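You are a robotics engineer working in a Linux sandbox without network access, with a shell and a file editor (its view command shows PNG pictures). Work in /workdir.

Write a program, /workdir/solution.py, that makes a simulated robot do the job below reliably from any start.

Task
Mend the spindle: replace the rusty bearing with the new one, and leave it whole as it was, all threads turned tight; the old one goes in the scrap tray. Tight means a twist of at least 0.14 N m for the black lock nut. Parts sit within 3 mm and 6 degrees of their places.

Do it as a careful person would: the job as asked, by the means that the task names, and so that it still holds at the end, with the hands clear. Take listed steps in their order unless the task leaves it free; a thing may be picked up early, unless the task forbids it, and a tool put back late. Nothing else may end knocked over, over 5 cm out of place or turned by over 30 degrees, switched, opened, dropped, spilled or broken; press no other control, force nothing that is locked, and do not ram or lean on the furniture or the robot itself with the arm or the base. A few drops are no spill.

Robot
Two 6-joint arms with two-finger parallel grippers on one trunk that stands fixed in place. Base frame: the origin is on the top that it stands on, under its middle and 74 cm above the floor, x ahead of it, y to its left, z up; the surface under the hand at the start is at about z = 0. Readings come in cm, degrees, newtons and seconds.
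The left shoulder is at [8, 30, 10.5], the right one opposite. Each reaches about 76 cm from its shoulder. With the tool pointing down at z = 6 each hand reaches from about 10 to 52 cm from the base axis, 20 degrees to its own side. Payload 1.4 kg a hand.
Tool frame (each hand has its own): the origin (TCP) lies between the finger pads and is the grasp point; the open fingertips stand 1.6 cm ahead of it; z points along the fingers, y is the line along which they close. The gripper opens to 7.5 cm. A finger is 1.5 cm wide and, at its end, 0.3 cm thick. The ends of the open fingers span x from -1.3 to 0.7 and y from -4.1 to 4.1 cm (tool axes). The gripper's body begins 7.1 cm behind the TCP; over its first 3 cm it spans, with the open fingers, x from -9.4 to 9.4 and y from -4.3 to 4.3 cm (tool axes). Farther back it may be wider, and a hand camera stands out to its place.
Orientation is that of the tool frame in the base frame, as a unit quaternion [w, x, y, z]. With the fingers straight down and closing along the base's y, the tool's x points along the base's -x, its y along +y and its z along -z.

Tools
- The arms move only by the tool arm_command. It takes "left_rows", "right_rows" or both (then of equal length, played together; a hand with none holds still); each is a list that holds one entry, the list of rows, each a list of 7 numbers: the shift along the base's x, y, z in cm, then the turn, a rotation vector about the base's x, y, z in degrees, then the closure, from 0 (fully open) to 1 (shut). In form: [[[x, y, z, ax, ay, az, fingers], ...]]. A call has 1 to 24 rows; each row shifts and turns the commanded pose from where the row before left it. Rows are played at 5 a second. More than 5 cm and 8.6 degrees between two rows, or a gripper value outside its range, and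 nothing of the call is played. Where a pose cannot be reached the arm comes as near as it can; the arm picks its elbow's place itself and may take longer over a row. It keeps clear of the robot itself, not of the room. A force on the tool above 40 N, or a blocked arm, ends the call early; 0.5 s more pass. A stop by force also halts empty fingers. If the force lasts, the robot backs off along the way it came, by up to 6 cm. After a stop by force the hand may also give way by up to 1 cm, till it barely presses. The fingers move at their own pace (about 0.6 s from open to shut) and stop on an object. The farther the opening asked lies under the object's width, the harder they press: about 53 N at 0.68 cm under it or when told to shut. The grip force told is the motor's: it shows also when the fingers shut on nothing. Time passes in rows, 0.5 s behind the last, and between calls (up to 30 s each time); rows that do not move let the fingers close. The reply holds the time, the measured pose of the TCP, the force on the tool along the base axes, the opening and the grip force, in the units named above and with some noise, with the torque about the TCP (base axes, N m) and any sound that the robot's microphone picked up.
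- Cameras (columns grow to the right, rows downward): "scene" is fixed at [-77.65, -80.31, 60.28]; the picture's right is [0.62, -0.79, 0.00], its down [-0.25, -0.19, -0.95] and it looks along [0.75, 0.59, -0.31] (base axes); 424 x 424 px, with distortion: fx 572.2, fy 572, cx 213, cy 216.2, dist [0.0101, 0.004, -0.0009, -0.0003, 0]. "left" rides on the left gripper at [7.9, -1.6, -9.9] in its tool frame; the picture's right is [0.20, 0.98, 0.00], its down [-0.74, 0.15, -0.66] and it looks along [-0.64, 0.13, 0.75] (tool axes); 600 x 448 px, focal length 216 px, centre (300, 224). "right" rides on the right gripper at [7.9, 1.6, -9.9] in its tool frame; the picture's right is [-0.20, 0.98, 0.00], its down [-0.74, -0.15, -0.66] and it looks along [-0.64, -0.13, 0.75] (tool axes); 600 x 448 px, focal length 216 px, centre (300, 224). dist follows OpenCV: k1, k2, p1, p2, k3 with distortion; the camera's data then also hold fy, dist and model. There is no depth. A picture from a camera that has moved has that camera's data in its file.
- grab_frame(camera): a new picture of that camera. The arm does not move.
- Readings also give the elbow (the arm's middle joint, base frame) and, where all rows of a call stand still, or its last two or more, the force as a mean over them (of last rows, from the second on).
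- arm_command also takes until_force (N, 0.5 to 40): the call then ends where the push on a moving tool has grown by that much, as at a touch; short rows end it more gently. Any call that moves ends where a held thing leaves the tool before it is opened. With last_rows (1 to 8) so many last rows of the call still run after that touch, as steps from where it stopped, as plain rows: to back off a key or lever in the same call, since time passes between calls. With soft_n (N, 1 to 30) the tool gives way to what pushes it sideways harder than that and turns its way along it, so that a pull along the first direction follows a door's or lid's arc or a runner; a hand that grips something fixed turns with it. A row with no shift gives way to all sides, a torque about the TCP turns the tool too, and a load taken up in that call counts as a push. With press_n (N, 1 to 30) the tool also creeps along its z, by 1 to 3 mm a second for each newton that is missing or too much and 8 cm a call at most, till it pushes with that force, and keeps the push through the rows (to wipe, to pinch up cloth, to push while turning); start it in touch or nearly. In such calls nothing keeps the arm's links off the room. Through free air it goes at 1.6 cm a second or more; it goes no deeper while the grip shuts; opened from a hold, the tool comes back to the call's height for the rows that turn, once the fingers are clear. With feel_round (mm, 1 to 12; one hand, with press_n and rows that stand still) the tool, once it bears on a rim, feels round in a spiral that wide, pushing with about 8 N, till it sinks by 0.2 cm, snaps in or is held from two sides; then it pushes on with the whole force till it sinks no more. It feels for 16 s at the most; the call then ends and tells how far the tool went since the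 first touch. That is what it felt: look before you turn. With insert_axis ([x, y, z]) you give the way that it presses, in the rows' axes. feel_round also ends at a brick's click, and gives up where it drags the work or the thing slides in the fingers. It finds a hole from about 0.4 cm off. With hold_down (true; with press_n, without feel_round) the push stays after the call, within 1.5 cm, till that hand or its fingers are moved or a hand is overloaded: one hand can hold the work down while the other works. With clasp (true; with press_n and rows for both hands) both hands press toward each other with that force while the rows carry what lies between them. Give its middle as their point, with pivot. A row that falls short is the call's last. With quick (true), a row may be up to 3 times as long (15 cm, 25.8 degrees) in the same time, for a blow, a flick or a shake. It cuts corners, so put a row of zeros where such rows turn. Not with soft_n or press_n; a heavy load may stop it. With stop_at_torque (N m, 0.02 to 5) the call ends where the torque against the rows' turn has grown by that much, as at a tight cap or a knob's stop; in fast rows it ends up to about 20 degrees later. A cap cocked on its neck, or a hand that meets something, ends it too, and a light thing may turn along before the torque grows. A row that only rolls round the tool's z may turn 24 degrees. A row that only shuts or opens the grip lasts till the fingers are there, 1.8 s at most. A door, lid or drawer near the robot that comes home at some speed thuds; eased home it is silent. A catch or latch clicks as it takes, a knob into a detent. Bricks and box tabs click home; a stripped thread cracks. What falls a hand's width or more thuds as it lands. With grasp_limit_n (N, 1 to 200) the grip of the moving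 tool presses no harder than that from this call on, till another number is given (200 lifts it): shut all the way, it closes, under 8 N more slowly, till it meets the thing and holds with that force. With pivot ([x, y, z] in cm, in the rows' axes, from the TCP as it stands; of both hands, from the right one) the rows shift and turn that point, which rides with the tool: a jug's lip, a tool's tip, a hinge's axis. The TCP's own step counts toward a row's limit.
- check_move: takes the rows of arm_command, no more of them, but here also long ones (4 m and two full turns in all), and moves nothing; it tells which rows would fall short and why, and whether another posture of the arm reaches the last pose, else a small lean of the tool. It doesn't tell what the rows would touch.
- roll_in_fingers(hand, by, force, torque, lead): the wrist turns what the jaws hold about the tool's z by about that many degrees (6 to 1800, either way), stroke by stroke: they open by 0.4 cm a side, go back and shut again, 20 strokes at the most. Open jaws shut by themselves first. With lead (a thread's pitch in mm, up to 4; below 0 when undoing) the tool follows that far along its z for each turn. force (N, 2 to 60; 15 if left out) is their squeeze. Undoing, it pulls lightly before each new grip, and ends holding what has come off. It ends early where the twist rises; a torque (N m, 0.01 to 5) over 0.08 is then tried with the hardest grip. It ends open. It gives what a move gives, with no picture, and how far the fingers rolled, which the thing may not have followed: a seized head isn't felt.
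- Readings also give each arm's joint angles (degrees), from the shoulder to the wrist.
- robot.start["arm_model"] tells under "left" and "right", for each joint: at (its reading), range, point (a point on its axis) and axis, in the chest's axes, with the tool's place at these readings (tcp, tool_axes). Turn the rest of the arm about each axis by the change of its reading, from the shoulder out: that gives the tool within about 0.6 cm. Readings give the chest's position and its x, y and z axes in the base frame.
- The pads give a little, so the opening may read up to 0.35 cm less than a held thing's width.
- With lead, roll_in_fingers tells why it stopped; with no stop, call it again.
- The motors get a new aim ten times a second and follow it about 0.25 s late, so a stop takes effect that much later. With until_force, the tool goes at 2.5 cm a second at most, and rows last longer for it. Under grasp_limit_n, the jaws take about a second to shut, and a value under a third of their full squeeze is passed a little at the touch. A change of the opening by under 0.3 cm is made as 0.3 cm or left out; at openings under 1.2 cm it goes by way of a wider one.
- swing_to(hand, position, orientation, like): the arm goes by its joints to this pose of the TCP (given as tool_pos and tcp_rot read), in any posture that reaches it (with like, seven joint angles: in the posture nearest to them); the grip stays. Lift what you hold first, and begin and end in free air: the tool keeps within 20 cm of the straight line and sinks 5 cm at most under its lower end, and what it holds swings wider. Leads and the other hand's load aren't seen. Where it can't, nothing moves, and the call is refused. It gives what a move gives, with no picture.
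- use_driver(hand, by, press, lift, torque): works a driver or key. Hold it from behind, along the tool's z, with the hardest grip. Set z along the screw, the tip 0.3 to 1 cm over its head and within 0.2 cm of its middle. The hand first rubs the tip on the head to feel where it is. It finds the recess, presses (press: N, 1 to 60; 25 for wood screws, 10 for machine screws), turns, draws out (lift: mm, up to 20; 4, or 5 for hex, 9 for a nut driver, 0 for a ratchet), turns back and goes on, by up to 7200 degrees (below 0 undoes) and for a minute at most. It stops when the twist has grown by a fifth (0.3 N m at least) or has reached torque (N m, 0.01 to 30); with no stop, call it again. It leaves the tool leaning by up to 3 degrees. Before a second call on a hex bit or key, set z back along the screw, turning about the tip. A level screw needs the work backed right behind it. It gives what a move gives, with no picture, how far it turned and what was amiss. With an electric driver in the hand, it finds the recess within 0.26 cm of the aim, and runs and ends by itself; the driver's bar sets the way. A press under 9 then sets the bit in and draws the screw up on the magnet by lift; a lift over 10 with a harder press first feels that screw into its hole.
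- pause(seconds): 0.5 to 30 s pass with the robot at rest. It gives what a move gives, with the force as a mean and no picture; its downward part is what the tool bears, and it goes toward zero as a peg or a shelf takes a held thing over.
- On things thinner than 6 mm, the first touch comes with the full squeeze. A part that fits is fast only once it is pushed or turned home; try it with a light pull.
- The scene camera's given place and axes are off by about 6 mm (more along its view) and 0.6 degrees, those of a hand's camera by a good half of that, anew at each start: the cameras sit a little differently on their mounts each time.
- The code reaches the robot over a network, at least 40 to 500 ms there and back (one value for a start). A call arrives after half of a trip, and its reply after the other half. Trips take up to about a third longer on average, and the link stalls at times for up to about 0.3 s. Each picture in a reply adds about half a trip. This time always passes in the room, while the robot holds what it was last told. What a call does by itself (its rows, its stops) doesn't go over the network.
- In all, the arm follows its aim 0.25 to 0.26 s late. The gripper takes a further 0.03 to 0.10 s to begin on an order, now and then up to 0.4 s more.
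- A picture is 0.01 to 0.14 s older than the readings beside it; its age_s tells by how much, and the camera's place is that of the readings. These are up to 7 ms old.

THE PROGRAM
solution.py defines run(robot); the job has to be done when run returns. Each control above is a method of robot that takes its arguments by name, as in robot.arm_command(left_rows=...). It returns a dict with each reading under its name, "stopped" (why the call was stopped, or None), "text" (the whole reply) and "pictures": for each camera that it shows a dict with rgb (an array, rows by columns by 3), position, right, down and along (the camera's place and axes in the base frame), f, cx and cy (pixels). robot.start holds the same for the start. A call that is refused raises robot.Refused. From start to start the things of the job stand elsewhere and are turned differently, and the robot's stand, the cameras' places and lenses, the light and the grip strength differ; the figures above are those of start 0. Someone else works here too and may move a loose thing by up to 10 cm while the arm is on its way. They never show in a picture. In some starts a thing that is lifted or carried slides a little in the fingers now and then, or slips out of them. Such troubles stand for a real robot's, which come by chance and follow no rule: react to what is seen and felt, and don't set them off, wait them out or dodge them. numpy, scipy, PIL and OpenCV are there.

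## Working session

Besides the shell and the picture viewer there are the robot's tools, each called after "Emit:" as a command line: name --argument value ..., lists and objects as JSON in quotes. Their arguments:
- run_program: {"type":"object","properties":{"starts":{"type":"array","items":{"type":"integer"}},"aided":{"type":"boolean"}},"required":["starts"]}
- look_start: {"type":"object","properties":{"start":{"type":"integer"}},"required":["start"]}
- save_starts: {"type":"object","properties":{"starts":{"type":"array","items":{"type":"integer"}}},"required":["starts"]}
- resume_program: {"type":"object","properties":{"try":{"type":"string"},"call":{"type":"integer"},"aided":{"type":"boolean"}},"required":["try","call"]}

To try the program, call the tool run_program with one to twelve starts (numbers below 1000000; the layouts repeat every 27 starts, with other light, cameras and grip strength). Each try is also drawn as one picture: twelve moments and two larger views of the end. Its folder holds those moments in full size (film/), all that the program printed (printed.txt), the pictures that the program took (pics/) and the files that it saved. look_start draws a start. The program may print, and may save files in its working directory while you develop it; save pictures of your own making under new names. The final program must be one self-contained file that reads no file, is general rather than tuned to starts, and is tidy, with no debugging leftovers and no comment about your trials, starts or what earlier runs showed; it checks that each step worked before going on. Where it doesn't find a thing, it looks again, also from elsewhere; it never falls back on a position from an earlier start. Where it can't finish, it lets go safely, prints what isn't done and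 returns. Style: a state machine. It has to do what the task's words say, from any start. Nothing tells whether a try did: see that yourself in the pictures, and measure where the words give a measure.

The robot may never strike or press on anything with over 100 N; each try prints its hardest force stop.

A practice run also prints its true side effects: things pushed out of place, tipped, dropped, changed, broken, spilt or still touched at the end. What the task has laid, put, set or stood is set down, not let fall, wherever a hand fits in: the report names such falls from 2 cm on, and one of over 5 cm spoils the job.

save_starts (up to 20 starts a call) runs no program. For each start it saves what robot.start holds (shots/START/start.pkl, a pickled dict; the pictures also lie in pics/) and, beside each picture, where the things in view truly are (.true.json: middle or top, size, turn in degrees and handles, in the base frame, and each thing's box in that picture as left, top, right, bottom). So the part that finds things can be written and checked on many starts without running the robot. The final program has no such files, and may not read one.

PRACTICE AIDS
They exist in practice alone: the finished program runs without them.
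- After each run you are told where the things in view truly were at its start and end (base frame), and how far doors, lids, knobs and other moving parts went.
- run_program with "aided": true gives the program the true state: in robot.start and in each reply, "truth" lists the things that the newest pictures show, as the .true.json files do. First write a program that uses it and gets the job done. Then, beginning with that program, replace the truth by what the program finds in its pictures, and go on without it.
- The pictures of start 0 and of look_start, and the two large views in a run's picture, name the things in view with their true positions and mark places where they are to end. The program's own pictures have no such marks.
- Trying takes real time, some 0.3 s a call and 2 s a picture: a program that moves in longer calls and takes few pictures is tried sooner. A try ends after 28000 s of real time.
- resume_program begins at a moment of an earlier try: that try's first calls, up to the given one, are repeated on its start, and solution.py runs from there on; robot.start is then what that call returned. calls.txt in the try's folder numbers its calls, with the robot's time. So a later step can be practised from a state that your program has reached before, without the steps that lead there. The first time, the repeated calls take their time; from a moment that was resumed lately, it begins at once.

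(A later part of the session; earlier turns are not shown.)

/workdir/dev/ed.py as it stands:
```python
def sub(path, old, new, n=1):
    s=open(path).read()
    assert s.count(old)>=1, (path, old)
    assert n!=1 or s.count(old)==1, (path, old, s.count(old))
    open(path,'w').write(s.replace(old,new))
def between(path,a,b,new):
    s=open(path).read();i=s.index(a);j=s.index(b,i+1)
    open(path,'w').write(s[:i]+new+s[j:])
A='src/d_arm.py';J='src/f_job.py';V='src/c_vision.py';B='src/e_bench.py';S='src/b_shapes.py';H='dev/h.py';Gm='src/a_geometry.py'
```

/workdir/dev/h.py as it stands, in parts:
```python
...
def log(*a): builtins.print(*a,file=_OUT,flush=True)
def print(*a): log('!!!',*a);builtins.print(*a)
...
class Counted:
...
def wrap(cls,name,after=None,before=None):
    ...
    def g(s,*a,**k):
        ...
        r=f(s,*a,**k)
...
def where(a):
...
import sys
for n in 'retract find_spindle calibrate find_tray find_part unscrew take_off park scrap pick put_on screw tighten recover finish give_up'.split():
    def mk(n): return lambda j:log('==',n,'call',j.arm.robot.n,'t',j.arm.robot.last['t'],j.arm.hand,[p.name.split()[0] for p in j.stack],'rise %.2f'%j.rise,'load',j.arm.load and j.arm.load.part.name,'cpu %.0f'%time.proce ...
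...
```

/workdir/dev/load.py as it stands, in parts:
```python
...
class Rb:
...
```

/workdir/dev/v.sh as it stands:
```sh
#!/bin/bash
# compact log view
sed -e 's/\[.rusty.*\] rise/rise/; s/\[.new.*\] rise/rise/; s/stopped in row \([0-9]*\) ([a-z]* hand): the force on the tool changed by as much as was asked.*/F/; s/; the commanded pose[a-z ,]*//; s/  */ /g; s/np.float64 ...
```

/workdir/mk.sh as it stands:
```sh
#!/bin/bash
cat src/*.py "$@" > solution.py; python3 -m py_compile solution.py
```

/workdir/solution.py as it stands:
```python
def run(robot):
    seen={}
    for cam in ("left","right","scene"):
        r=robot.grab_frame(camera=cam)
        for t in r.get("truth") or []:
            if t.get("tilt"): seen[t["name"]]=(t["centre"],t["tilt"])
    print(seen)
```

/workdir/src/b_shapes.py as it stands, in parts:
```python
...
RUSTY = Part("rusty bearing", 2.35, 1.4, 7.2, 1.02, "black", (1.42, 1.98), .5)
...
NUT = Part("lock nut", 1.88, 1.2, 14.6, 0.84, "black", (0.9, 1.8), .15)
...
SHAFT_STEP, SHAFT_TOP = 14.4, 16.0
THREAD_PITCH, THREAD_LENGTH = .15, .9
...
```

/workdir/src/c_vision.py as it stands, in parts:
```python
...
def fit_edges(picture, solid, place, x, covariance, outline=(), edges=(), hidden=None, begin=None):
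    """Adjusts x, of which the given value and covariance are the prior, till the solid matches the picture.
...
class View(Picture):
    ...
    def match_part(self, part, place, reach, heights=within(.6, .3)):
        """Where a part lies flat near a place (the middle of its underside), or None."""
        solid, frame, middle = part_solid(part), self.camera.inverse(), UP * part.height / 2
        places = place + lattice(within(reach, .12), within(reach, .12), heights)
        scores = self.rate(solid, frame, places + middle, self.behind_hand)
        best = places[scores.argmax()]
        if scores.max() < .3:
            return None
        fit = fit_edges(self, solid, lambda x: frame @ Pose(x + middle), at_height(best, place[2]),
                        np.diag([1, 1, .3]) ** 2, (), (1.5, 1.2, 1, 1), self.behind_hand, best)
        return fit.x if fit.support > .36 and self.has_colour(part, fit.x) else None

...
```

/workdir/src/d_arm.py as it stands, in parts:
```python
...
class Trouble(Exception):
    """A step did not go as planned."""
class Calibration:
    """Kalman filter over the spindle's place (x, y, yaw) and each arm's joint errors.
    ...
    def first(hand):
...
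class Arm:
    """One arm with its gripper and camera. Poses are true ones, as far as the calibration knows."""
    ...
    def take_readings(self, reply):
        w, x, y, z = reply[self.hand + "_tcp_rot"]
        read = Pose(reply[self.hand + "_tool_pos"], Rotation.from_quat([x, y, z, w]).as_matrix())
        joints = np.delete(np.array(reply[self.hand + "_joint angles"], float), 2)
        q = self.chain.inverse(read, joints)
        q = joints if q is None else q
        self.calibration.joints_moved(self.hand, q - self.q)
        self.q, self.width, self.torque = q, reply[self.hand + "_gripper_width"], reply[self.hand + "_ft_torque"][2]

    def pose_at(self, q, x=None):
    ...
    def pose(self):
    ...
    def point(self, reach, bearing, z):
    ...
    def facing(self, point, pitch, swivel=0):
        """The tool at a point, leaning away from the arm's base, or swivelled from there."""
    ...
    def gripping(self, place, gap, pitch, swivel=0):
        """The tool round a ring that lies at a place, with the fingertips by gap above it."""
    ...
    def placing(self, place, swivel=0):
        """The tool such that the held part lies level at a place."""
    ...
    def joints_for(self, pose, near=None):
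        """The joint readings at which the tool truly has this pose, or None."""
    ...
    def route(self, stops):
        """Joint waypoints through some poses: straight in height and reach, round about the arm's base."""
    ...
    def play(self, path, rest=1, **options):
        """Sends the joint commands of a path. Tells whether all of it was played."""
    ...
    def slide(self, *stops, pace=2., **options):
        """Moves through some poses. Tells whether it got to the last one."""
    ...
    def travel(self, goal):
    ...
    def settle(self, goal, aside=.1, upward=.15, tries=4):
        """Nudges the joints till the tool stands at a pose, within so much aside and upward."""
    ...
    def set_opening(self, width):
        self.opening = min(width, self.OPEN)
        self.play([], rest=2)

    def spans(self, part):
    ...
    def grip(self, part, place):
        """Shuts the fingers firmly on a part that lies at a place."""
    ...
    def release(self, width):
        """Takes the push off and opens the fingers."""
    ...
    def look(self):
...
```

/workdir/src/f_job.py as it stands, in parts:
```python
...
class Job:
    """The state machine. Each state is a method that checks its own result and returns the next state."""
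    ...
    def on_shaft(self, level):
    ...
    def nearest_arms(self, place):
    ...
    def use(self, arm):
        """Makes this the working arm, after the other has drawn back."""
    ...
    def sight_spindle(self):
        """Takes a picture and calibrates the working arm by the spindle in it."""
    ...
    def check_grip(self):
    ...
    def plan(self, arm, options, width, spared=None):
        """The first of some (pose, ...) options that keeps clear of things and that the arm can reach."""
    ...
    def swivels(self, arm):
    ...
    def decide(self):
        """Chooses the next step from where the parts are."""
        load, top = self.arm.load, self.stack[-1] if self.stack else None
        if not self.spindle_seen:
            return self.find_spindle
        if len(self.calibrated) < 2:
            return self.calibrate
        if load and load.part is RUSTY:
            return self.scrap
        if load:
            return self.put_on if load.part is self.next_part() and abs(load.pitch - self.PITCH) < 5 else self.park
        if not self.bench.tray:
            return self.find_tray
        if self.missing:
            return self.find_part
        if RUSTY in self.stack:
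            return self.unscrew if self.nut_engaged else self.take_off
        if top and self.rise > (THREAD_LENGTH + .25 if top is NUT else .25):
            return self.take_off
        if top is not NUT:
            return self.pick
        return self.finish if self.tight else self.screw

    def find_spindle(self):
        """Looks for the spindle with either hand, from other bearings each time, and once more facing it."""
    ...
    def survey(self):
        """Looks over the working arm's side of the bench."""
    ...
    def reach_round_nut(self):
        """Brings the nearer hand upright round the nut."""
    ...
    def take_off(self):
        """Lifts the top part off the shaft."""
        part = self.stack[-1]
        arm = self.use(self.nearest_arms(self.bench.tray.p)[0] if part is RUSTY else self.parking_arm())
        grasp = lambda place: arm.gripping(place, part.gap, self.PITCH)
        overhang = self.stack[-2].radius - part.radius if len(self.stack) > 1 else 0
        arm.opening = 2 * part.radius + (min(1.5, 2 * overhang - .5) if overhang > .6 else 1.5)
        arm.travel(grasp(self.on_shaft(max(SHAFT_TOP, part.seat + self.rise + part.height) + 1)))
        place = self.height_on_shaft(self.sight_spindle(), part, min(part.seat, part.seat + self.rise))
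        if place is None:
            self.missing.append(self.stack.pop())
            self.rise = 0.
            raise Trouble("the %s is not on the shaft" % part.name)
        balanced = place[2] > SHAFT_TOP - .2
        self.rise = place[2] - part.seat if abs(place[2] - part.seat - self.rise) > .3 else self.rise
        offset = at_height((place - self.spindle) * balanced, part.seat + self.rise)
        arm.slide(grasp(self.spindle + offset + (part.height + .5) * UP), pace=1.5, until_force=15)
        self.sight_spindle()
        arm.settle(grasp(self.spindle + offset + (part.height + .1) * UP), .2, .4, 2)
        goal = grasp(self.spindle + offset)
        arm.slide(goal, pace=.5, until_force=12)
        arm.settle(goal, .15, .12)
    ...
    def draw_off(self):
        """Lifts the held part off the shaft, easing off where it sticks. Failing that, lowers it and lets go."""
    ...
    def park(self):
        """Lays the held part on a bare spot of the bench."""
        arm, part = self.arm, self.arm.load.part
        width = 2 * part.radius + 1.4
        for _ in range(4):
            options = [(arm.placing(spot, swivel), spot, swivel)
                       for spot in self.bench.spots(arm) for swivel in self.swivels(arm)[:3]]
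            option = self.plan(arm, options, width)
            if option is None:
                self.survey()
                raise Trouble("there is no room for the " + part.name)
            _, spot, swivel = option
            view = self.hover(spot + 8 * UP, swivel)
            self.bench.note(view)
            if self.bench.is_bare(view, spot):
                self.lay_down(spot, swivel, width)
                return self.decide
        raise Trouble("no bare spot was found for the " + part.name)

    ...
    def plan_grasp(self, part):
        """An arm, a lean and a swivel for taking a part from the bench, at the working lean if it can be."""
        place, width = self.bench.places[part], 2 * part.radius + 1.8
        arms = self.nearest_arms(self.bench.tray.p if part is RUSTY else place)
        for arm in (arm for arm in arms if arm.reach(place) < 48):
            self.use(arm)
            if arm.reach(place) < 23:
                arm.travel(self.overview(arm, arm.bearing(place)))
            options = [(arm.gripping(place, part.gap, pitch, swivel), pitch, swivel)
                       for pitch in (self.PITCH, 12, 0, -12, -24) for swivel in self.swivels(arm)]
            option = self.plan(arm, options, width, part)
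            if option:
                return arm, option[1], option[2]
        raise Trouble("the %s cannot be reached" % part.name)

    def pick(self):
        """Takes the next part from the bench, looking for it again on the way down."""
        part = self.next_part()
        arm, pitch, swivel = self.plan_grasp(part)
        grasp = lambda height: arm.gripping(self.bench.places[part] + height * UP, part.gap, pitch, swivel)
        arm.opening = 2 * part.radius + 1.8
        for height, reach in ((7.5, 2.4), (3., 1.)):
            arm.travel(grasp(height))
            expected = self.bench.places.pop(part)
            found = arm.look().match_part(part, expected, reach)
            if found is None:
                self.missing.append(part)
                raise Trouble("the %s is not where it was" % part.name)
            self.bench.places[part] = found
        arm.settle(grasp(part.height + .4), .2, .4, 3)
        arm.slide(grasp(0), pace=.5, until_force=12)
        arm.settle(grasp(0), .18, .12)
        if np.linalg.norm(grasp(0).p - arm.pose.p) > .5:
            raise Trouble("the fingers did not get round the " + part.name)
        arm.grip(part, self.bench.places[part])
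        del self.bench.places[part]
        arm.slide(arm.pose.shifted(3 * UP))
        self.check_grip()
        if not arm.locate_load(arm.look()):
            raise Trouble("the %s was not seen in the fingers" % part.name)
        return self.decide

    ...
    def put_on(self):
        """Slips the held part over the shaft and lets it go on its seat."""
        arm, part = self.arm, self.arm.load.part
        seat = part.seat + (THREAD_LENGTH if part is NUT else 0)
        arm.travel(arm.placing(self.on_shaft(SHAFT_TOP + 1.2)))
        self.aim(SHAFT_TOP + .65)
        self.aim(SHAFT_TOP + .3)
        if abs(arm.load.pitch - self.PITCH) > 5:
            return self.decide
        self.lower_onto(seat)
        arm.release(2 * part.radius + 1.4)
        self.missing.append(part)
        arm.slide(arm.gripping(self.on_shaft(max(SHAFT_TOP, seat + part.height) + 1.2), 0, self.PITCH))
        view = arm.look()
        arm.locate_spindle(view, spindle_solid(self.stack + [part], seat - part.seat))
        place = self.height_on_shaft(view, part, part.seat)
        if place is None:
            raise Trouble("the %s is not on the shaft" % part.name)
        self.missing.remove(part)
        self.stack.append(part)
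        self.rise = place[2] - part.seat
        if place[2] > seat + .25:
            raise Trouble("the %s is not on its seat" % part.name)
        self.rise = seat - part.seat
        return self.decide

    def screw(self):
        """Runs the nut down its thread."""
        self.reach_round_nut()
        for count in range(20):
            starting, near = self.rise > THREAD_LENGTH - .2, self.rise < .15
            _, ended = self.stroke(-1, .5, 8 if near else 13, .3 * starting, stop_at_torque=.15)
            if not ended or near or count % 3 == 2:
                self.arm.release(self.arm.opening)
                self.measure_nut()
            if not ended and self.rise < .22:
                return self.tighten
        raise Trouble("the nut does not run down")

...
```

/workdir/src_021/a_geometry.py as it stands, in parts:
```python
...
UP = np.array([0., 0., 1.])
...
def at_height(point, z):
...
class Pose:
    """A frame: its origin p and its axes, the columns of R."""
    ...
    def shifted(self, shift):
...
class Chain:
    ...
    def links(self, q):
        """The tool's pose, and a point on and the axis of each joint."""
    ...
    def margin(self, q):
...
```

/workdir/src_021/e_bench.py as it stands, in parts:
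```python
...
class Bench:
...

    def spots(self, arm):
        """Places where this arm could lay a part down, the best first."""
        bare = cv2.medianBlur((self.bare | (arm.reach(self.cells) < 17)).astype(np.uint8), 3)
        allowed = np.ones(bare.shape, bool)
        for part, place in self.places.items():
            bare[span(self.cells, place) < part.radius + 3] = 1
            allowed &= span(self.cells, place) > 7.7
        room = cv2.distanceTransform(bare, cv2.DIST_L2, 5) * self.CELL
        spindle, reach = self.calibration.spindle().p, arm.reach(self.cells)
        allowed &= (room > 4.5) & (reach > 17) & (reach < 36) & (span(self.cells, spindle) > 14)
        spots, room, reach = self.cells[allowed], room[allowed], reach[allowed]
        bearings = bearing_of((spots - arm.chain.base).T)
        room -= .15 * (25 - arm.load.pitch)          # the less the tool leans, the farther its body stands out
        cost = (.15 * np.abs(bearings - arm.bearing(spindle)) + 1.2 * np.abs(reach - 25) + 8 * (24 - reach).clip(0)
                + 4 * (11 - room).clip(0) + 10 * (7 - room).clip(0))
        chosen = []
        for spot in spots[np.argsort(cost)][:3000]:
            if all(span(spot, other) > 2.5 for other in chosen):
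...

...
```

```bash
cd /workdir && ls -ld --time-style=full-iso runs/02[1-9]_* | awk '{print $7,$9}' | cut -c1-8,19- ; nproc; uptime
```

```text
00:07:55 runs/021_start1002
00:09:13 runs/021_start1003
00:07:44 runs/021_start1016
00:10:08 runs/021_start1019
00:08:01 runs/021_start1036
00:09:31 runs/021_start39
00:07:33 runs/021_start46
00:07:46 runs/021_start49
00:08:16 runs/021_start51
00:05:44 runs/021_start52
00:07:40 runs/021_start55
00:09:12 runs/021_start56
00:20:14 runs/022_start1036
00:22:07 runs/023_start1036
00:23:47 runs/024_start1036
00:28:40 runs/025_start1036
00:52:46 runs/026_start61
00:55:41 runs/026_start63
02:08:18 runs/026_start65
00:51:23 runs/026_start67
00:52:38 runs/026_start68
00:51:10 runs/026_start70
00:51:03 runs/026_start75
00:51:50 runs/026_start77
00:53:39 runs/026_start79
00:54:25 runs/026_start80
00:51:07 runs/026_start81
00:46:00 runs/026_start83
02:26:16 runs/027_start65
02:31:39 runs/028_start30
02:42:56 runs/029_start63
2
 02:44:36 up  7:53,  0 users,  load average: 0.02, 0.02, 0.00
```

```bash
cd /workdir && cat > /tmp/e.py <<'EOF'
exec(open('dev/ed.py').read())
sub(V,'''        if scores.max() < .3:
            return None
        fit = fit_edges(self, solid, lambda x: frame @ Pose(x + middle)''','''        if scores.max() < .48:
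            return None
        fit = fit_edges(self, solid, lambda x: frame @ Pose(x + middle)''')
sub(J,'''        raise Trouble("the %s cannot be reached" % part.name)
''','''        del self.bench.places[part]
        self.missing.append(part)
        raise Trouble("the %s cannot be reached" % part.name)
''')
sub(A,'''        self.q, self.width, self.torque = q, reply[self.hand + "_gripper_width"], reply[self.hand + "_ft_torque"][2]
''','''        self.q, self.torque = q, reply[self.hand + "_ft_torque"][2]
        self.width, self.squeeze = reply[self.hand + "_gripper_width"], reply[self.hand + "_finger_force"]
''')
sub(A,'''        self.opening = min(width, self.OPEN)
        self.play([], rest=2)
''','''        """Opens or shuts the fingers, and gives them more time if they are late."""
        self.opening = min(width, self.OPEN)
        self.play([], rest=2)
        if abs(self.width - self.opening) > .4 and self.squeeze < 30:
            self.play([], rest=2)
''')
EOF
python3 /tmp/e.py
cat > dev/q14.py <<'EOF'
exec(open('/workdir/dev/load.py').read())
rb=Rb(3)
for sy in (-10,-5,5):
  for h in('left','right'):
    arm=Arm(rb,h,Calibration())
    for pitch in (70,80,90):
        arm.q=arm.joints_for(arm.facing(arm.point(17,0,21),18))
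        c=np.array([14,sy,15.2]);R=arm.facing(c,pitch).R;g=Pose(c-R@[0,0,1.2],R)
        try:
            w=np.array(arm.route([arm.facing(c+4*UP,25),g.shifted(4*UP),g]));print(sy,h,pitch,'reach %.0f'%arm.reach(c),w[-1],'margin %.0f'%min(arm.chain.margin(q) for q in w), 'wrist',arm.chain.links(w[-1])[1][3]-arm.chain.base)
        except Trouble as t: print(sy,h,pitch,t)
arm=Arm(rb,'left',Calibration())
for reach in (22,26,30,34):
  for pitch,sw in ((-30,0),(-40,0),(-40,60),(-40,90),(-40,-90)):
    q=arm.joints_for(arm.facing(arm.point(reach,0,3),pitch,sw));print(reach,pitch,sw,q)
EOF
python3 dev/q14.py
```

```text
-10 left 70 reach 41 [ 78.68 -16.24 138.19 -11.95  89.99  -0.  ] margin 6 wrist [  3.64 -18.22  27.97]
-10 left 80 reach 41 [ 78.68 -16.63 148.47 -31.84  89.98   0.  ] margin 6 wrist [  3.27 -16.38  23.92]
-10 left 90 reach 41 [ 78.68 -11.6  156.97 -55.38  89.98   0.  ] margin 6 wrist [  3.05 -15.25  19.6 ]
-10 right 70 reach 22 [ 68.19 -75.11 153.81  31.3   89.99   0.  ] margin 6 wrist [-0.25 -0.62 27.96]
-10 right 80 reach 22 [ 68.19 -88.25 162.01  26.24  89.99   0.  ] margin -0 wrist [-0.95 -2.36 23.91]
-10 right 90 a pose is out of the right arm's reach
-5 left 70 reach 36 [ 77.11 -29.29 145.76  -6.48  89.98  -0.  ] margin 7 wrist [  3.05 -13.35  27.97]
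-5 left 80 reach 36 [ 77.11 -31.25 156.27 -25.02  89.98  -0.  ] margin 7 wrist [  2.63 -11.52  23.92]
-5 left 90 reach 36 [ 77.11 -27.2  165.7  -48.5   89.98   0.  ] margin 7 wrist [  2.37 -10.4   19.6 ]
-5 right 70 reach 26 [ 72.25 -59.85 154.01  15.84  89.99   0.  ] margin 6 wrist [ 1.23  3.85 27.96]
-5 right 80 reach 26 [ 72.25 -69.43 163.74   5.69  89.99   0.  ] margin 6 wrist [ 0.66  2.06 23.91]
-5 right 90 reach 26 [ 72.25 -78.77 173.49  -4.73  89.99   0.  ] margin 2 wrist [ 0.31  0.97 19.6 ]
5 left 70 reach 26 [ 72.23 -59.85 154.    15.85  89.97  -0.01] margin 6 wrist [ 1.23 -3.85 27.97]
5 left 80 reach 26 [ 72.23 -69.45 163.73   5.71  89.97  -0.  ] margin 6 wrist [ 0.65 -2.06 23.92]
5 left 90 reach 26 [ 72.22 -78.79 173.48  -4.7   89.96   0.  ] margin 2 wrist [ 0.3  -0.97 19.6 ]
5 right 70 reach 36 [ 77.12 -29.27 145.77  -6.5   89.99   0.  ] margin 7 wrist [ 3.05 13.35 27.96]
5 right 80 reach 36 [ 77.12 -31.23 156.28 -25.05  89.99   0.  ] margin 7 wrist [ 2.63 11.52 23.91]
5 right 90 reach 36 [ 77.12 -27.17 165.7  -48.53  89.99   0.  ] margin 7 wrist [ 2.38 10.4  19.6 ]
22 -30 0 [ -0.01  30.58 100.57  78.84  90.    -0.  ]
22 -40 0 [-0.01 39.49 93.42 87.09 90.   -0.  ]
22 -40 60 [-22.77  29.28 109.43  75.03  67.11  30.2 ]
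22 -40 90 [-32.61  17.   126.37  60.96  57.21  50.14]
22 -40 -90 [ 32.59  17.02 126.36  60.94 122.79 -50.15]
26 -30 0 [-0.01 38.59 87.33 84.08 90.   -0.  ]
26 -40 0 [-0.01 47.69 78.63 93.67 90.   -0.  ]
26 -40 60 [-20.25  35.83  98.32  78.67  65.73  32.5 ]
26 -40 90 [-28.42  22.47 118.06  61.23  55.57  54.76]
26 -40 -90 [ 28.41  22.49 118.05  61.22 124.42 -54.77]
30 -30 0 [-0.01 47.62 71.48 90.89 90.   -0.  ]
30 -40 0 [ -0.01  57.73  59.81 102.46  90.    -0.  ]
30 -40 60 [-18.22  43.03  85.59  83.41  64.63  34.4 ]
30 -40 90 [-25.13  28.32 108.73  62.55  54.41  58.52]
30 -40 -90 [ 25.12  28.34 108.72  62.54 125.59 -58.53]
34 -30 0 [ -0.01  59.35  49.72 100.92  90.    -0.  ]
34 -40 0 [ -0.01  76.5   22.87 120.62  90.    -0.  ]
34 -40 60 [-16.54  51.41  70.19  89.75  63.76  35.98]
34 -40 90 [-22.48  34.62  98.21  64.96  53.56  61.62]
34 -40 -90 [ 22.47  34.64  98.19  64.95 126.43 -61.63]
```

```bash
cd /workdir && cat > /tmp/e.py <<'EOF'
exec(open('dev/ed.py').read())
sub(B,'''    def spots(self, arm):
        """Places where this arm could lay a part down, the best first."""''','''    def spots(self, arm, pitch):
        """Places where this arm could lay a part down with the tool at some lean, the best first."""''')
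sub(B,'''        room -= .15 * (25 - arm.load.pitch)          # the less''','''        room -= .15 * (25 - pitch)                   # the less''')
sub(J,'for spot in self.bench.spots(arm) for swivel','for spot in self.bench.spots(arm, arm.load.pitch) for swivel')
sub(J,'''        if load and load.part is RUSTY:
            return self.scrap
''','''        if load and load.part is RUSTY:
            return self.scrap
        if load and load.pitch > 70:
            return self.tip_over
''')
sub(J,'''        if top is not NUT:
            return self.pick
''','''        if top is not NUT:
            return self.pick
        if self.rise < THREAD_LENGTH / 2 and not self.nut_engaged:
            return self.take_sideways
''')
sub(J,'''        if place[2] > seat + .25:
            raise''','''        if not -THREAD_LENGTH / 2 < place[2] - seat < .25:
            raise''')
sub(J,'''    def screw(self):
        """Runs the nut down its thread."""
        self.reach_round_nut()
''','''    def take_sideways(self):
        """A nut that has slid past its thread is upside down. Takes it off again with the fingers level."""
        arm, place = self.use(self.nearest_arms(self.spindle)[1]), self.on_shaft(NUT.seat + self.rise)
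        arm.opening = 2 * NUT.radius + 2
        arm.travel(arm.gripping(self.on_shaft(SHAFT_TOP + 1.5), 0, self.PITCH))
        self.sight_spindle()
        goal = arm.gripping(place, .15, 90) @ Pose([0, 0, .8])
        arm.slide(goal.shifted(3 * UP))
        arm.settle(goal.shifted(1.8 * UP), .2, .3)
        arm.slide(goal, pace=.5, until_force=12)
        arm.settle(goal, .2, .15)
        arm.grip(NUT, place)
        self.draw_off_top()
        return self.decide

    def tip_over(self):
        """Sets the nut on its rim, turned so far that it settles on its other face."""
        arm, width, pitch = self.arm, 2 * NUT.radius + 2, -35
        arm.slide(arm.facing(at_height(arm.pose.p, arm.HIGH + 1), self.PITCH))
        options = [(arm.facing(spot + 2.2 * UP, pitch, swivel),)
                   for spot in self.bench.spots(arm, pitch) for swivel in self.swivels(arm)[::-1]]
        option = self.plan(arm, options, width)
        if option is None:
            self.survey()
            raise Trouble("there is no room for the " + NUT.name)
        arm.travel(option[0].shifted(2.5 * UP))
        arm.slide(option[0].shifted(-UP), pace=.4, until_force=8)
        self.check_grip()
        arm.release(width)
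        self.missing.append(NUT)
        arm.slide(arm.pose.shifted(6 * UP))
        return self.decide

    def screw(self):
        """Runs the nut down its thread."""
        self.nut_engaged = True
        self.reach_round_nut()
''')
sub(J,'''        self.draw_off_top()
''','''        self.stack.pop()
        self.rise = 0.
        self.draw_off()
''')
sub(H,"scrap pick put_on screw","scrap pick put_on take_sideways tip_over screw")
EOF
python3 /tmp/e.py; cat > dev/x1.py <<'EOF'

RESUME='/workdir/runs/026_start65/ck_439.pkl'
def show(a):
    v=a.look();log('   TRUTH',a.robot.n,[(t['name'],t.get('centre'),t.get('tilt')) for t in a.robot.frame.get('truth') or [] if 'nut' in t['name']],where(a))
wrap(Arm,'grip',lambda a,r,*x:G['state']=='take_sideways' and show(a),lambda a,*x:G['state']=='take_sideways' and show(a))
wrap(Arm,'release',lambda a,r,*x:G['state']=='tip_over' and show(a),lambda a,*x:G['state']=='tip_over' and show(a))
Job.screw=lambda j:log('SCREW')
EOF
./mk.sh dev/h.py dev/x1.py
```

```text
(no output)
```

Emit:
resume_program --try "026_start65" --call 439 --aided true

```text
start 65: the program ran to its end; ended at 1053 s after 152 calls; force stops 0; side effects: none; picture: runs/030_start65/film.png
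truly, at the start (base frame, cm): new bearing middle [21.2, 34.8, 0.7], turned -89.0 degrees; steel spacer sleeve middle [14.0, 5.0, 9.3], turned -90.0 degrees; red bearing middle [14.0, 5.0, 10.6], turned -90.0 degrees; black flinger ring middle [14.0, 5.0, 11.7], turned -90.0 degrees; toothed pulley middle [14.0, 5.0, 12.9], turned -90.0 degrees; brass thrust collar middle [14.0, 5.0, 14.1], turned -90.0 degrees; black lock nut middle [14.0, 5.0, 15.2], turned -90.0 degrees; rusty bearing middle [14.0, 5.0, 7.9], turned -90.0 degrees; scrap top [21.0, -25.0, 0.4], turned -90.0 degrees; scrap tray middle [21.0, -25.0, 1.5], turned -90.0 degrees; yellow-marked valve body middle [34.5, -43.0, 2.5], turned -90.0 degrees; oil can middle [47.0, 50.0, 9.3], turned -90.0 degrees; leaflet middle [46.7, -3.8, 13.3], turned -97.0 degrees
truly, at the end (base frame, cm): new bearing middle [14.0, 5.0, 7.9], turned 148.0 degrees; steel spacer sleeve middle [14.0, 5.0, 9.3], turned -89.0 degrees; red bearing middle [14.0, 5.0, 10.6], turned -89.0 degrees; black flinger ring middle [14.0, 5.0, 11.7], turned -89.0 degrees; toothed pulley middle [14.0, 5.0, 12.9], turned -89.0 degrees; brass thrust collar middle [14.0, 5.0, 14.1], turned -86.0 degrees; black lock nut middle [14.0, 5.0, 15.1], turned -115.0 degrees; rusty bearing middle [20.9, -25.4, 1.1], turned -171.0 degrees; scrap top [21.0, -25.0, 0.4], turned -90.0 degrees; scrap tray middle [21.0, -25.0, 1.5], turned -90.0 degrees; yellow-marked valve body middle [34.5, -43.0, 2.5], turned -90.0 degrees; leaflet middle [46.7, -3.8, 13.3], turned -97.0 degrees
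put_on: the lock nut is not on its seat
take_sideways: the lock nut sticks on the shaft
take_sideways: the lock nut sticks on the shaft
take_sideways: the lock nut sticks on the shaft
take_sideways: the lock nut sticks on the shaft
take_sideways: the lock nut sticks on the shaft
take_sideways: the lock nut sticks on the shaft
Not done: the lock nut is not on the spindle; the lock nut has not been tightened.
```

```bash
cd /workdir; dev/v.sh $(ls -d runs/*_start65 | tail -1)/log.txt | cut -c1-250 | head -80
```

```text
== put_on call 439 t 809.0 left rise 0.00 load lock nut cpu 1
frame keys ['stopped', 'text', 'taken', 'truth', 'pictures']
 spindle 441 True sup 0.80/628 [0.02 0.04 -0.05 0.02 -0.11 -0.03] S [14.67 5.09 -0.82]
 held 441 True rate 0.68 sup 0.76/85 [0.06 0.02 -0.03 0.] p [-0.18 0.05 1.62] pitch 26.2 load-S [-0.4 0.54 16.99] lag [0.17 -0.59 0.11] F [0. 2.5 -1.8] w 3.61/48 true [13.5 5.8 17.1] tilt 180
 settle 442 1 miss [0.02 0. -0.05]
 spindle 443 True sup 0.77/617 [-0.05 0.02 -0.03 -0.04 0.09 -0.24] S [14.67 5.09 -0.82]
 held 443 True rate 0.65 sup 0.78/87 [0.02 0. -0.01 -0.1] p [-0.2 0.05 1.64] pitch 26.1 load-S [-0.07 -0.03 16.57] lag [0.28 -0.27 -0.3] F [-1.4 -0.2 1.2] w 3.61/49 true [13.8 5.2 16.7] tilt 179
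 settle 448 5 miss [0.11 0.06 -0.15]
 slide 449 True None miss [0.05 0.02 0.76] load-S [0.08 -0.03 15.84] lag [-0.15 -0.04 -0.75] F [2.1 -0.4 5.9] w 3.61/48
 feel 0.25 load-S [0.09 -0.24 15.28] lag [-0.01 -0.22 0.26] F [-0.5 1.4 -2.] w 3.61/48
 release load-S [0.09 -0.24 15.28] lag [-0.01 -0.22 0.26] F [-0.5 1.4 -2.] w 3.61/48 lag6 0.4 Tz 0.03
 spindle 454 True sup 0.69/663 [-0.03 -0. -0.03 -0.04 -0.03 -0.14] S [14.67 5.09 -0.82]
 shaft 454 lock nut [0. -0.08 14.4] rate 0.76 true [14. 5. 14.5] tilt 180
!!! put_on: the lock nut is not on its seat
== recover call 454 t 834.0 left rise -0.20 load None cpu 2
 slide 456 True 25 miss [0. -0.01 0.01] tcp-S [-0.22 0.37 19.59] lag [0.03 0.13 0.02] F [-0.8 3.4 -3.4] w 6.00/0
== take_sideways call 456 t 837.6 left rise -0.20 load None cpu 2
 spindle 459 True sup 0.58/633 [0.05 -0.02 -0.1 -0.17 -0.09 0.08] S [14.68 5.09 -0.8]
 settle 461 1 miss [-0.14 0.05 -0.06]
 slide 462 True 12 miss [-0.04 0.02 0.02] tcp-S [-0.2 -0.62 15.11] lag [-0.03 -0.14 -0.54] F [-0.9 -1. 3.3] w 5.80/0
 settle 462 0 miss [-0.04 0.02 0.02]
 TRUTH 463 [('black lock nut', [14.0, 5.0, 15.1], 180)] tcp-S [-0.2 -0.62 15.11] lag [-0.03 -0.14 -0.54] F [-0.9 -1. 3.3] w 5.80/0
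 grip lock nut dw -0.17 [0.11 -0. 0.64] pitch 90.0
 TRUTH 465 [('black lock nut', [14.0, 5.0, 15.1], 180)] load-S [-0.05 0. 14.4] lag [-0.02 -0.14 -0.54] F [-0.2 0.3 1.6] w 3.59/48
 slide 466 False 16 miss [0.02 -0.02 -2.51] load-S [0.01 -0.06 14.54] lag [-0.01 -0.04 -0.] F [0.5 -0.3 1.7] w 3.59/48
 slide 468 False 16 miss [0.06 -0.03 -2.42] load-S [0.04 -0.12 14.61] lag [-0.05 0. -0.01] F [-1.2 0.2 -0.4] w 3.59/48
 slide 470 False 16 miss [-0.04 -0.05 -2.37] load-S [-0.07 -0.17 14.64] lag [0.09 0.01 -0.] F [-0.6 1.1 -1.4] w 3.59/48
 slide 472 True 10 miss [-0.03 -0.07 -0.13] load-S [-0.04 -0.11 14.43] lag [-0.07 0.01 -0.28] F [0.8 1.5 2.9] w 3.59/48
 release load-S [-0.04 -0.11 14.43] lag [-0.07 0.01 -0.28] F [0.8 1.5 2.9] w 3.59/48 lag6 0.4 Tz -0.04
!!! take_sideways: the lock nut sticks on the shaft
== recover call 474 t 870.1 right rise 0.00 load None cpu 2
 slide 476 True 25 miss [-0.03 -0.05 -0.08] tcp-S [-0.33 -0.9 19.22] lag [0.04 0.02 0.53] F [2.2 -0.4 -3.6] w 5.98/0
== find_part call 476 t 874.8 right rise 0.00 load None cpu 2
 spindle 479 True sup 0.56/620 [-0.01 0.03 -0.04 -0.03 0.02 0.01] S [14.68 5.1 -0.8]
 shaft 479 lock nut [0. 0.08 14.35] rate 0.82 true [14. 5. 14.5] tilt 180
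== take_sideways call 479 t 878.3 right rise -0.25 load None cpu 2
 spindle 481 True sup 0.59/627 [0.03 0.02 -0.09 -0.07 0.06 0.06] S [14.68 5.1 -0.8]
 settle 483 1 miss [-0.06 -0.08 -0.14]
 slide 484 True 12 miss [0.01 -0.04 -0.32] tcp-S [-0.14 -0.67 14.72] lag [0.1 -0.17 -0.45] F [-0.7 -0.5 3.4] w 5.80/0
 settle 488 4 miss [-0.08 0.02 -0.15]
 TRUTH 489 [('black lock nut', [14.0, 5.0, 15.1], 180)] tcp-S [-0.24 -0.62 14.89] lag [0.06 -0.07 -0.43] F [-0.5 -0.8 2.4] w 5.80/0
 grip lock nut dw -0.15 [-0.07 -0. 0.66] pitch 89.9
 TRUTH 491 [('black lock nut', [14.0, 5.0, 15.1], 180)] load-S [-0.03 0. 14.35] lag [0.01 -0.05 -0.42] F [0.1 1. 0.9] w 3.61/49
 slide 492 False 16 miss [-0.01 -0.08 -2.61] load-S [-0.02 -0.11 14.46] lag [0.04 0.08 -0.01] F [-0.3 -0.2 0.8] w 3.59/48
 slide 494 False 16 miss [-0.09 -0.08 -2.48] load-S [-0.11 -0.13 14.55] lag [0.06 -0.02 -0.] F [0. -0.5 1.] w 3.59/48
 slide 496 False 16 miss [-0.09 -0.1 -2.42] load-S [-0.12 -0.18 14.59] lag [0. 0.02 -0.01] F [1.2 0.2 -0.8] w 3.59/49
 slide 498 True 10 miss [-0.05 -0. -0.21] load-S [-0.05 -0.02 14.37] lag [0.04 -0.09 -0.21] F [0.4 -0.7 3.4] w 3.59/48
 release load-S [-0.05 -0.02 14.37] lag [0.04 -0.09 -0.21] F [0.4 -0.7 3.4] w 3.59/48 lag6 -0.3 Tz 0.04
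!!! take_sideways: the lock nut sticks on the shaft
== recover call 500 t 908.5 right rise 0.00 load None cpu 3
 slide 502 True 25 miss [0.11 -0.05 -0.27] tcp-S [-0.05 -0.87 19.03] lag [-0.14 0.03 0.72] F [0.8 1. -2.4] w 5.98/0
== find_part call 502 t 913.1 right rise 0.00 load None cpu 3
 spindle 505 True sup 0.56/622 [-0. 0.02 -0.03 -0.04 0.11 -0.03] S [14.68 5.1 -0.8]
 shaft 505 lock nut [0. 0. 14.5] rate 0.82 true [14. 5. 14.5] tilt 180
== take_sideways call 505 t 916.8 right rise -0.10 load None cpu 3
 spindle 507 True sup 0.57/630 [-0.1 -0.01 0.01 -0.09 -0.07 0.24] S [14.67 5.1 -0.81]
 settle 509 1 miss [0.03 -0.04 -0.28]
 slide 510 True 12 miss [0.01 -0.05 -0.24] tcp-S [-0.14 -0.68 14.95] lag [-0.06 -0.17 -0.57] F [-0.3 -1. 2.4] w 5.80/0
 settle 511 1 miss [0.09 -0.1 -0.12]
 TRUTH 512 [('black lock nut', [14.0, 5.0, 15.1], 180)] tcp-S [-0.06 -0.73 15.07] lag [-0.18 -0.06 -0.45] F [1. -1.5 1.9] w 5.80/0
 grip lock nut dw -0.17 [-0.07 -0. 0.72] pitch 89.7
 TRUTH 514 [('black lock nut', [14.0, 5.0, 15.1], 180)] load-S [-0.14 0.04 14.5] lag [0.08 -0.13 -0.41] F [0.7 1. 0.] w 3.59/49
 slide 515 False 16 miss [-0.09 -0.03 -2.4] load-S [-0.1 -0.07 14.64] lag [0.1 0. -0.02] F [0.1 0.2 1.7] w 3.59/48
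 slide 517 False 16 miss [-0.17 -0.03 -2.28] load-S [-0.19 -0.1 14.72] lag [0.08 -0.02 -0.03] F [1.1 -2.6 -0.2] w 3.59/48
 slide 519 False 16 miss [-0.15 -0.05 -2.28] load-S [-0.17 -0.16 14.69] lag [-0. 0.02 0.] F [0. -0.8 -0.9] w 3.59/48
 slide 521 True 10 miss [0.08 -0.05 -0.01] load-S [0.08 -0.08 14.56] lag [0.16 -0.1 -0.41] F [-1.6 -1. 3.3] w 3.59/49
 release load-S [0.08 -0.08 14.56] lag [0.16 -0.1 -0.41] F [-1.6 -1. 3.3] w 3.59/49 lag6 -0.0 Tz -0.07
!!! take_sideways: the lock nut sticks on the shaft
== recover call 523 t 944.2 right rise 0.00 load None cpu 3
 slide 525 True 25 miss [0.12 -0.12 -0.16] tcp-S [-0.03 -1.13 19.14] lag [0.04 0.04 0.61] F [0.3 1. -2.8] w 5.98/0
== find_part call 525 t 949.0 right rise 0.00 load None cpu 3
 spindle 528 True sup 0.57/623 [0.01 0.02 -0.01 0.04 0. -0.02] S [14.67 5.1 -0.81]
 shaft 528 lock nut [0. 0. 14.5] rate 0.82 true [14. 5. 14.5] tilt 180
== take_sideways call 528 t 952.5 right rise -0.10 load None cpu 3
 spindle 530 True sup 0.59/626 [0.04 -0.02 -0.03 -0.13 -0.16 -0.01] S [14.67 5.1 -0.81]
 settle 532 1 miss [0.1 -0.02 0.03]
 slide 533 True 12 miss [-0.06 -0.1 -0.22] tcp-S [-0.22 -0.74 14.97] lag [0.02 -0.03 -0.61] F [-1.4 0.7 3.5] w 5.80/0
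 settle 534 1 miss [0.12 -0.05 -0.02]
 TRUTH 535 [('black lock nut', [14.0, 5.0, 15.1], 180)] tcp-S [-0.04 -0.68 15.17] lag [0.2 0.28 0.13] F [-0.7 -2.3 -3.5] w 5.80/0
 grip lock nut dw -0.17 [0.08 0. 0.67] pitch 90.2
```

```bash
cd /workdir && cat > dev/x1.py <<'EOF'

RESUME='/workdir/runs/026_start65/ck_439.pkl'
def show(a):
    v=a.look();log('   TRUTH',a.robot.n,[(t['name'],t.get('centre'),t.get('tilt'),t.get('yaw')) for t in a.robot.frame.get('truth') or [] if 'nut' in t['name'] or 'coll' in t['name']],where(a),a.robot.last[a.hand+'_ft_torque'])
def ts(j):
    j.PATIENCE=1
    return j.take_off()
Job.take_sideways=ts
Job.give_up=lambda j:None
wrap(Arm,'slide',lambda a,r,*s,**k:k.get('until_force')==16 and show(a))
Job.screw=lambda j:log('SCREW')
_po=Job.put_on
def put_on(j):
    Job.put_on=lambda j:log('END')
    return _po(j)
Job.put_on=put_on
EOF
./mk.sh dev/h.py dev/x1.py
```

```text
(no output)
```

Emit:
resume_program --try "026_start65" --call 439 --aided true

```text
start 65: the program ran to its end; ended at 850 s after 30 calls; force stops 0; side effects: sp nut is still touched; picture: runs/031_start65/film.png
truly, at the start (base frame, cm): new bearing middle [21.2, 34.8, 0.7], turned -89.0 degrees; steel spacer sleeve middle [14.0, 5.0, 9.3], turned -90.0 degrees; red bearing middle [14.0, 5.0, 10.6], turned -90.0 degrees; black flinger ring middle [14.0, 5.0, 11.7], turned -90.0 degrees; toothed pulley middle [14.0, 5.0, 12.9], turned -90.0 degrees; brass thrust collar middle [14.0, 5.0, 14.1], turned -90.0 degrees; black lock nut middle [14.0, 5.0, 15.2], turned -90.0 degrees; rusty bearing middle [14.0, 5.0, 7.9], turned -90.0 degrees; scrap top [21.0, -25.0, 0.4], turned -90.0 degrees; scrap tray middle [21.0, -25.0, 1.5], turned -90.0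 degrees; yellow-marked valve body middle [34.5, -43.0, 2.5], turned -90.0 degrees; oil can middle [47.0, 50.0, 9.3], turned -90.0 degrees; leaflet middle [46.7, -3.8, 13.3], turned -97.0 degrees
truly, at the end (base frame, cm): new bearing middle [14.0, 5.0, 7.9], turned 148.0 degrees; steel spacer sleeve middle [14.0, 5.0, 9.3], turned -89.0 degrees; red bearing middle [14.0, 5.0, 10.6], turned -89.0 degrees; black flinger ring middle [14.0, 5.0, 11.7], turned -90.0 degrees; toothed pulley middle [14.0, 5.0, 12.9], turned -89.0 degrees; brass thrust collar middle [14.0, 5.0, 14.1], turned -86.0 degrees; black lock nut middle [14.0, 5.0, 17.5], turned -119.0 degrees; rusty bearing middle [20.9, -25.4, 1.1], turned -171.0 degrees; scrap top [21.0, -25.0, 0.4], turned -90.0 degrees; scrap tray middle [21.0, -25.0, 1.5], turned -90.0 degrees; yellow-marked valve body middle [34.5, -43.0, 2.5], turned -90.0 degrees; leaflet middle [46.7, -3.8, 13.3], turned -97.0 degrees
put_on: the lock nut is not on its seat
```

```bash
cd /workdir; dev/v.sh $(ls -d runs/*_start65 | tail -1)/log.txt | cut -c1-290 | tail -n +8 | head -40
```

```text
 settle 452 5 miss [-0.03 0.1 -0.08]
 slide 453 True None miss [0.11 -0.18 -0.04] load-S [0.12 -0.19 15.01] lag [-0.05 0.02 0.1] F [0.4 -3.3 1.5] w 3.61/48
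 release load-S [0.12 -0.19 15.01] lag [-0.05 0.02 0.1] F [0.4 -3.3 1.5] w 3.61/48 lag6 -0.2 Tz 0.06
 spindle 457 True sup 0.69/669 [-0.01 -0.01 -0.03 -0.01 -0.08 -0.19] S [14.68 5.08 -0.83]
 shaft 457 lock nut [0. 0. 14.5] rate 0.76 true [14. 5. 14.5] tilt 180
!!! put_on: the lock nut is not on its seat
== recover call 457 t 834.0 left rise -0.10 load None cpu 1
 slide 459 True 25 miss [0. 0. 0.] tcp-S [-0.2 0.45 19.61] lag [0.01 0.02 -0.02] F [-0.3 -0.6 -1.] w 6.00/0
== take_off call 459 t 838.0 left rise -0.10 load None cpu 1
 spindle 461 True sup 0.77/653 [-0.02 0.02 -0.01 0.05 -0.01 -0.09] S [14.68 5.08 -0.83]
 shaft 461 lock nut [0. 0. 14.5] rate 0.78 true [14. 5. 14.5] tilt 180
 slide 462 True 15 miss [-0.11 0.07 0.08] tcp-S [-0.28 0.57 18.12] lag [0.07 -0.14 -0.05] F [1.8 -1.6 2.2] w 5.31/0
 spindle 463 True sup 0.76/658 [0.04 0.03 -0.01 0.04 -0.07 0.07] S [14.67 5.09 -0.83]
 settle 464 1 miss [0.1 -0.03 0.06]
 slide 465 True 12 miss [-0.08 -0. 0.] tcp-S [-0.25 0.49 16.34] lag [-0.14 -0.16 -0.02] F [1.9 -2.2 2.6] w 5.31/0
 settle 465 0 miss [-0.08 -0. 0.]
 grip lock nut dw -0.15 [0.07 0. 1.36] pitch 24.9
 slide 467 True 16 miss [0.02 0.1 -0.2] load-S [0.01 0.11 16.9] lag [-0.07 -0.1 0.22] F [-2.2 2.9 -2.8] w 3.61/49
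 TRUTH 468 [('brass thrust collar', [14.0, 5.0, 14.1], 0, -86.0), ('black lock nut', [14.0, 5.0, 17.5], 180, -119.0)] load-S [0.01 0.11 16.9] lag [-0.07 -0.1 0.22] F [-2.2 2.9 -2.8] w 3.61/49 [-0.04, -0.06, 0.03]
 held 469 True rate 0.66 sup 0.74/82 [0.22 0.04 0. 0.27] p [-0.13 0.04 1.45] pitch 25.2 load-S [0.11 -0.08 16.9] lag [-0.07 -0.1 0.22] F [-2.2 2.9 -2.8] w 3.61/49 true [14. 5. 16.9] tilt 180
END
END call 469 t 849.4 pics 7 cpu 2
```

```bash
cd /workdir && cat > dev/x1.py <<'EOF'

RESUME='/workdir/runs/026_start65/ck_439.pkl'
def show(a):
    v=a.look();log('   TRUTH',a.robot.n,[(t['name'],t.get('centre'),t.get('tilt'),t.get('yaw')) for t in a.robot.frame.get('truth') or [] if 'nut' in t['name']],where(a),a.robot.last[a.hand+'_ft_torque'],'lean %.1f'%np.degrees(np.arccos(-a.pose.R[2,2])),a.q)
def draw_off(j):
    a=j.arm;show(a)
    for z in (15.2,15.9,16.6,17.1):
        a.slide(a.placing(j.on_shaft(z)),pace=.5);show(a)
Job.draw_off=draw_off
Job.give_up=lambda j:None
Job.PATIENCE=2
wrap(Arm,'release',lambda a,r,*x:G['state']=='tip_over' and show(a),lambda a,*x:G['state']=='tip_over' and show(a))
Job.screw=lambda j:log('SCREW')
EOF
./mk.sh dev/h.py dev/x1.py
```

```text
(no output)
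```

Emit:
resume_program --try "026_start65" --call 439 --aided true

```text
start 65: the program ran to its end; ended at 935 s after 79 calls; force stops 0; side effects: none; picture: runs/032_start65/film.png
truly, at the start (base frame, cm): new bearing middle [21.2, 34.8, 0.7], turned -89.0 degrees; steel spacer sleeve middle [14.0, 5.0, 9.3], turned -90.0 degrees; red bearing middle [14.0, 5.0, 10.6], turned -90.0 degrees; black flinger ring middle [14.0, 5.0, 11.7], turned -90.0 degrees; toothed pulley middle [14.0, 5.0, 12.9], turned -90.0 degrees; brass thrust collar middle [14.0, 5.0, 14.1], turned -90.0 degrees; black lock nut middle [14.0, 5.0, 15.2], turned -90.0 degrees; rusty bearing middle [14.0, 5.0, 7.9], turned -90.0 degrees; scrap top [21.0, -25.0, 0.4], turned -90.0 degrees; scrap tray middle [21.0, -25.0, 1.5], turned -90.0 degrees; yellow-marked valve body middle [34.5, -43.0, 2.5], turned -90.0 degrees; oil can middle [47.0, 50.0, 9.3], turned -90.0 degrees; leaflet middle [46.7, -3.8, 13.3], turned -97.0 degrees
truly, at the end (base frame, cm): new bearing middle [14.0, 5.0, 7.9], turned 148.0 degrees; steel spacer sleeve middle [14.0, 5.0, 9.3], turned -89.0 degrees; red bearing middle [14.0, 5.0, 10.6], turned -89.0 degrees; black flinger ring middle [14.0, 5.0, 11.7], turned -89.0 degrees; toothed pulley middle [14.0, 5.0, 12.9], turned -89.0 degrees; brass thrust collar middle [14.0, 5.0, 14.1], turned -86.0 degrees; black lock nut middle [14.0, 5.0, 16.1], turned -160.0 degrees; rusty bearing middle [20.9, -25.4, 1.1], turned -171.0 degrees; scrap top [21.0, -25.0, 0.4], turned -90.0 degrees; leaflet middle [46.7, -3.8, 13.3], turned -97.0 degrees; scrap tray middle [21.0, -25.0, 1.5], turned -90.0 degrees
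put_on: the lock nut is not on its seat
```

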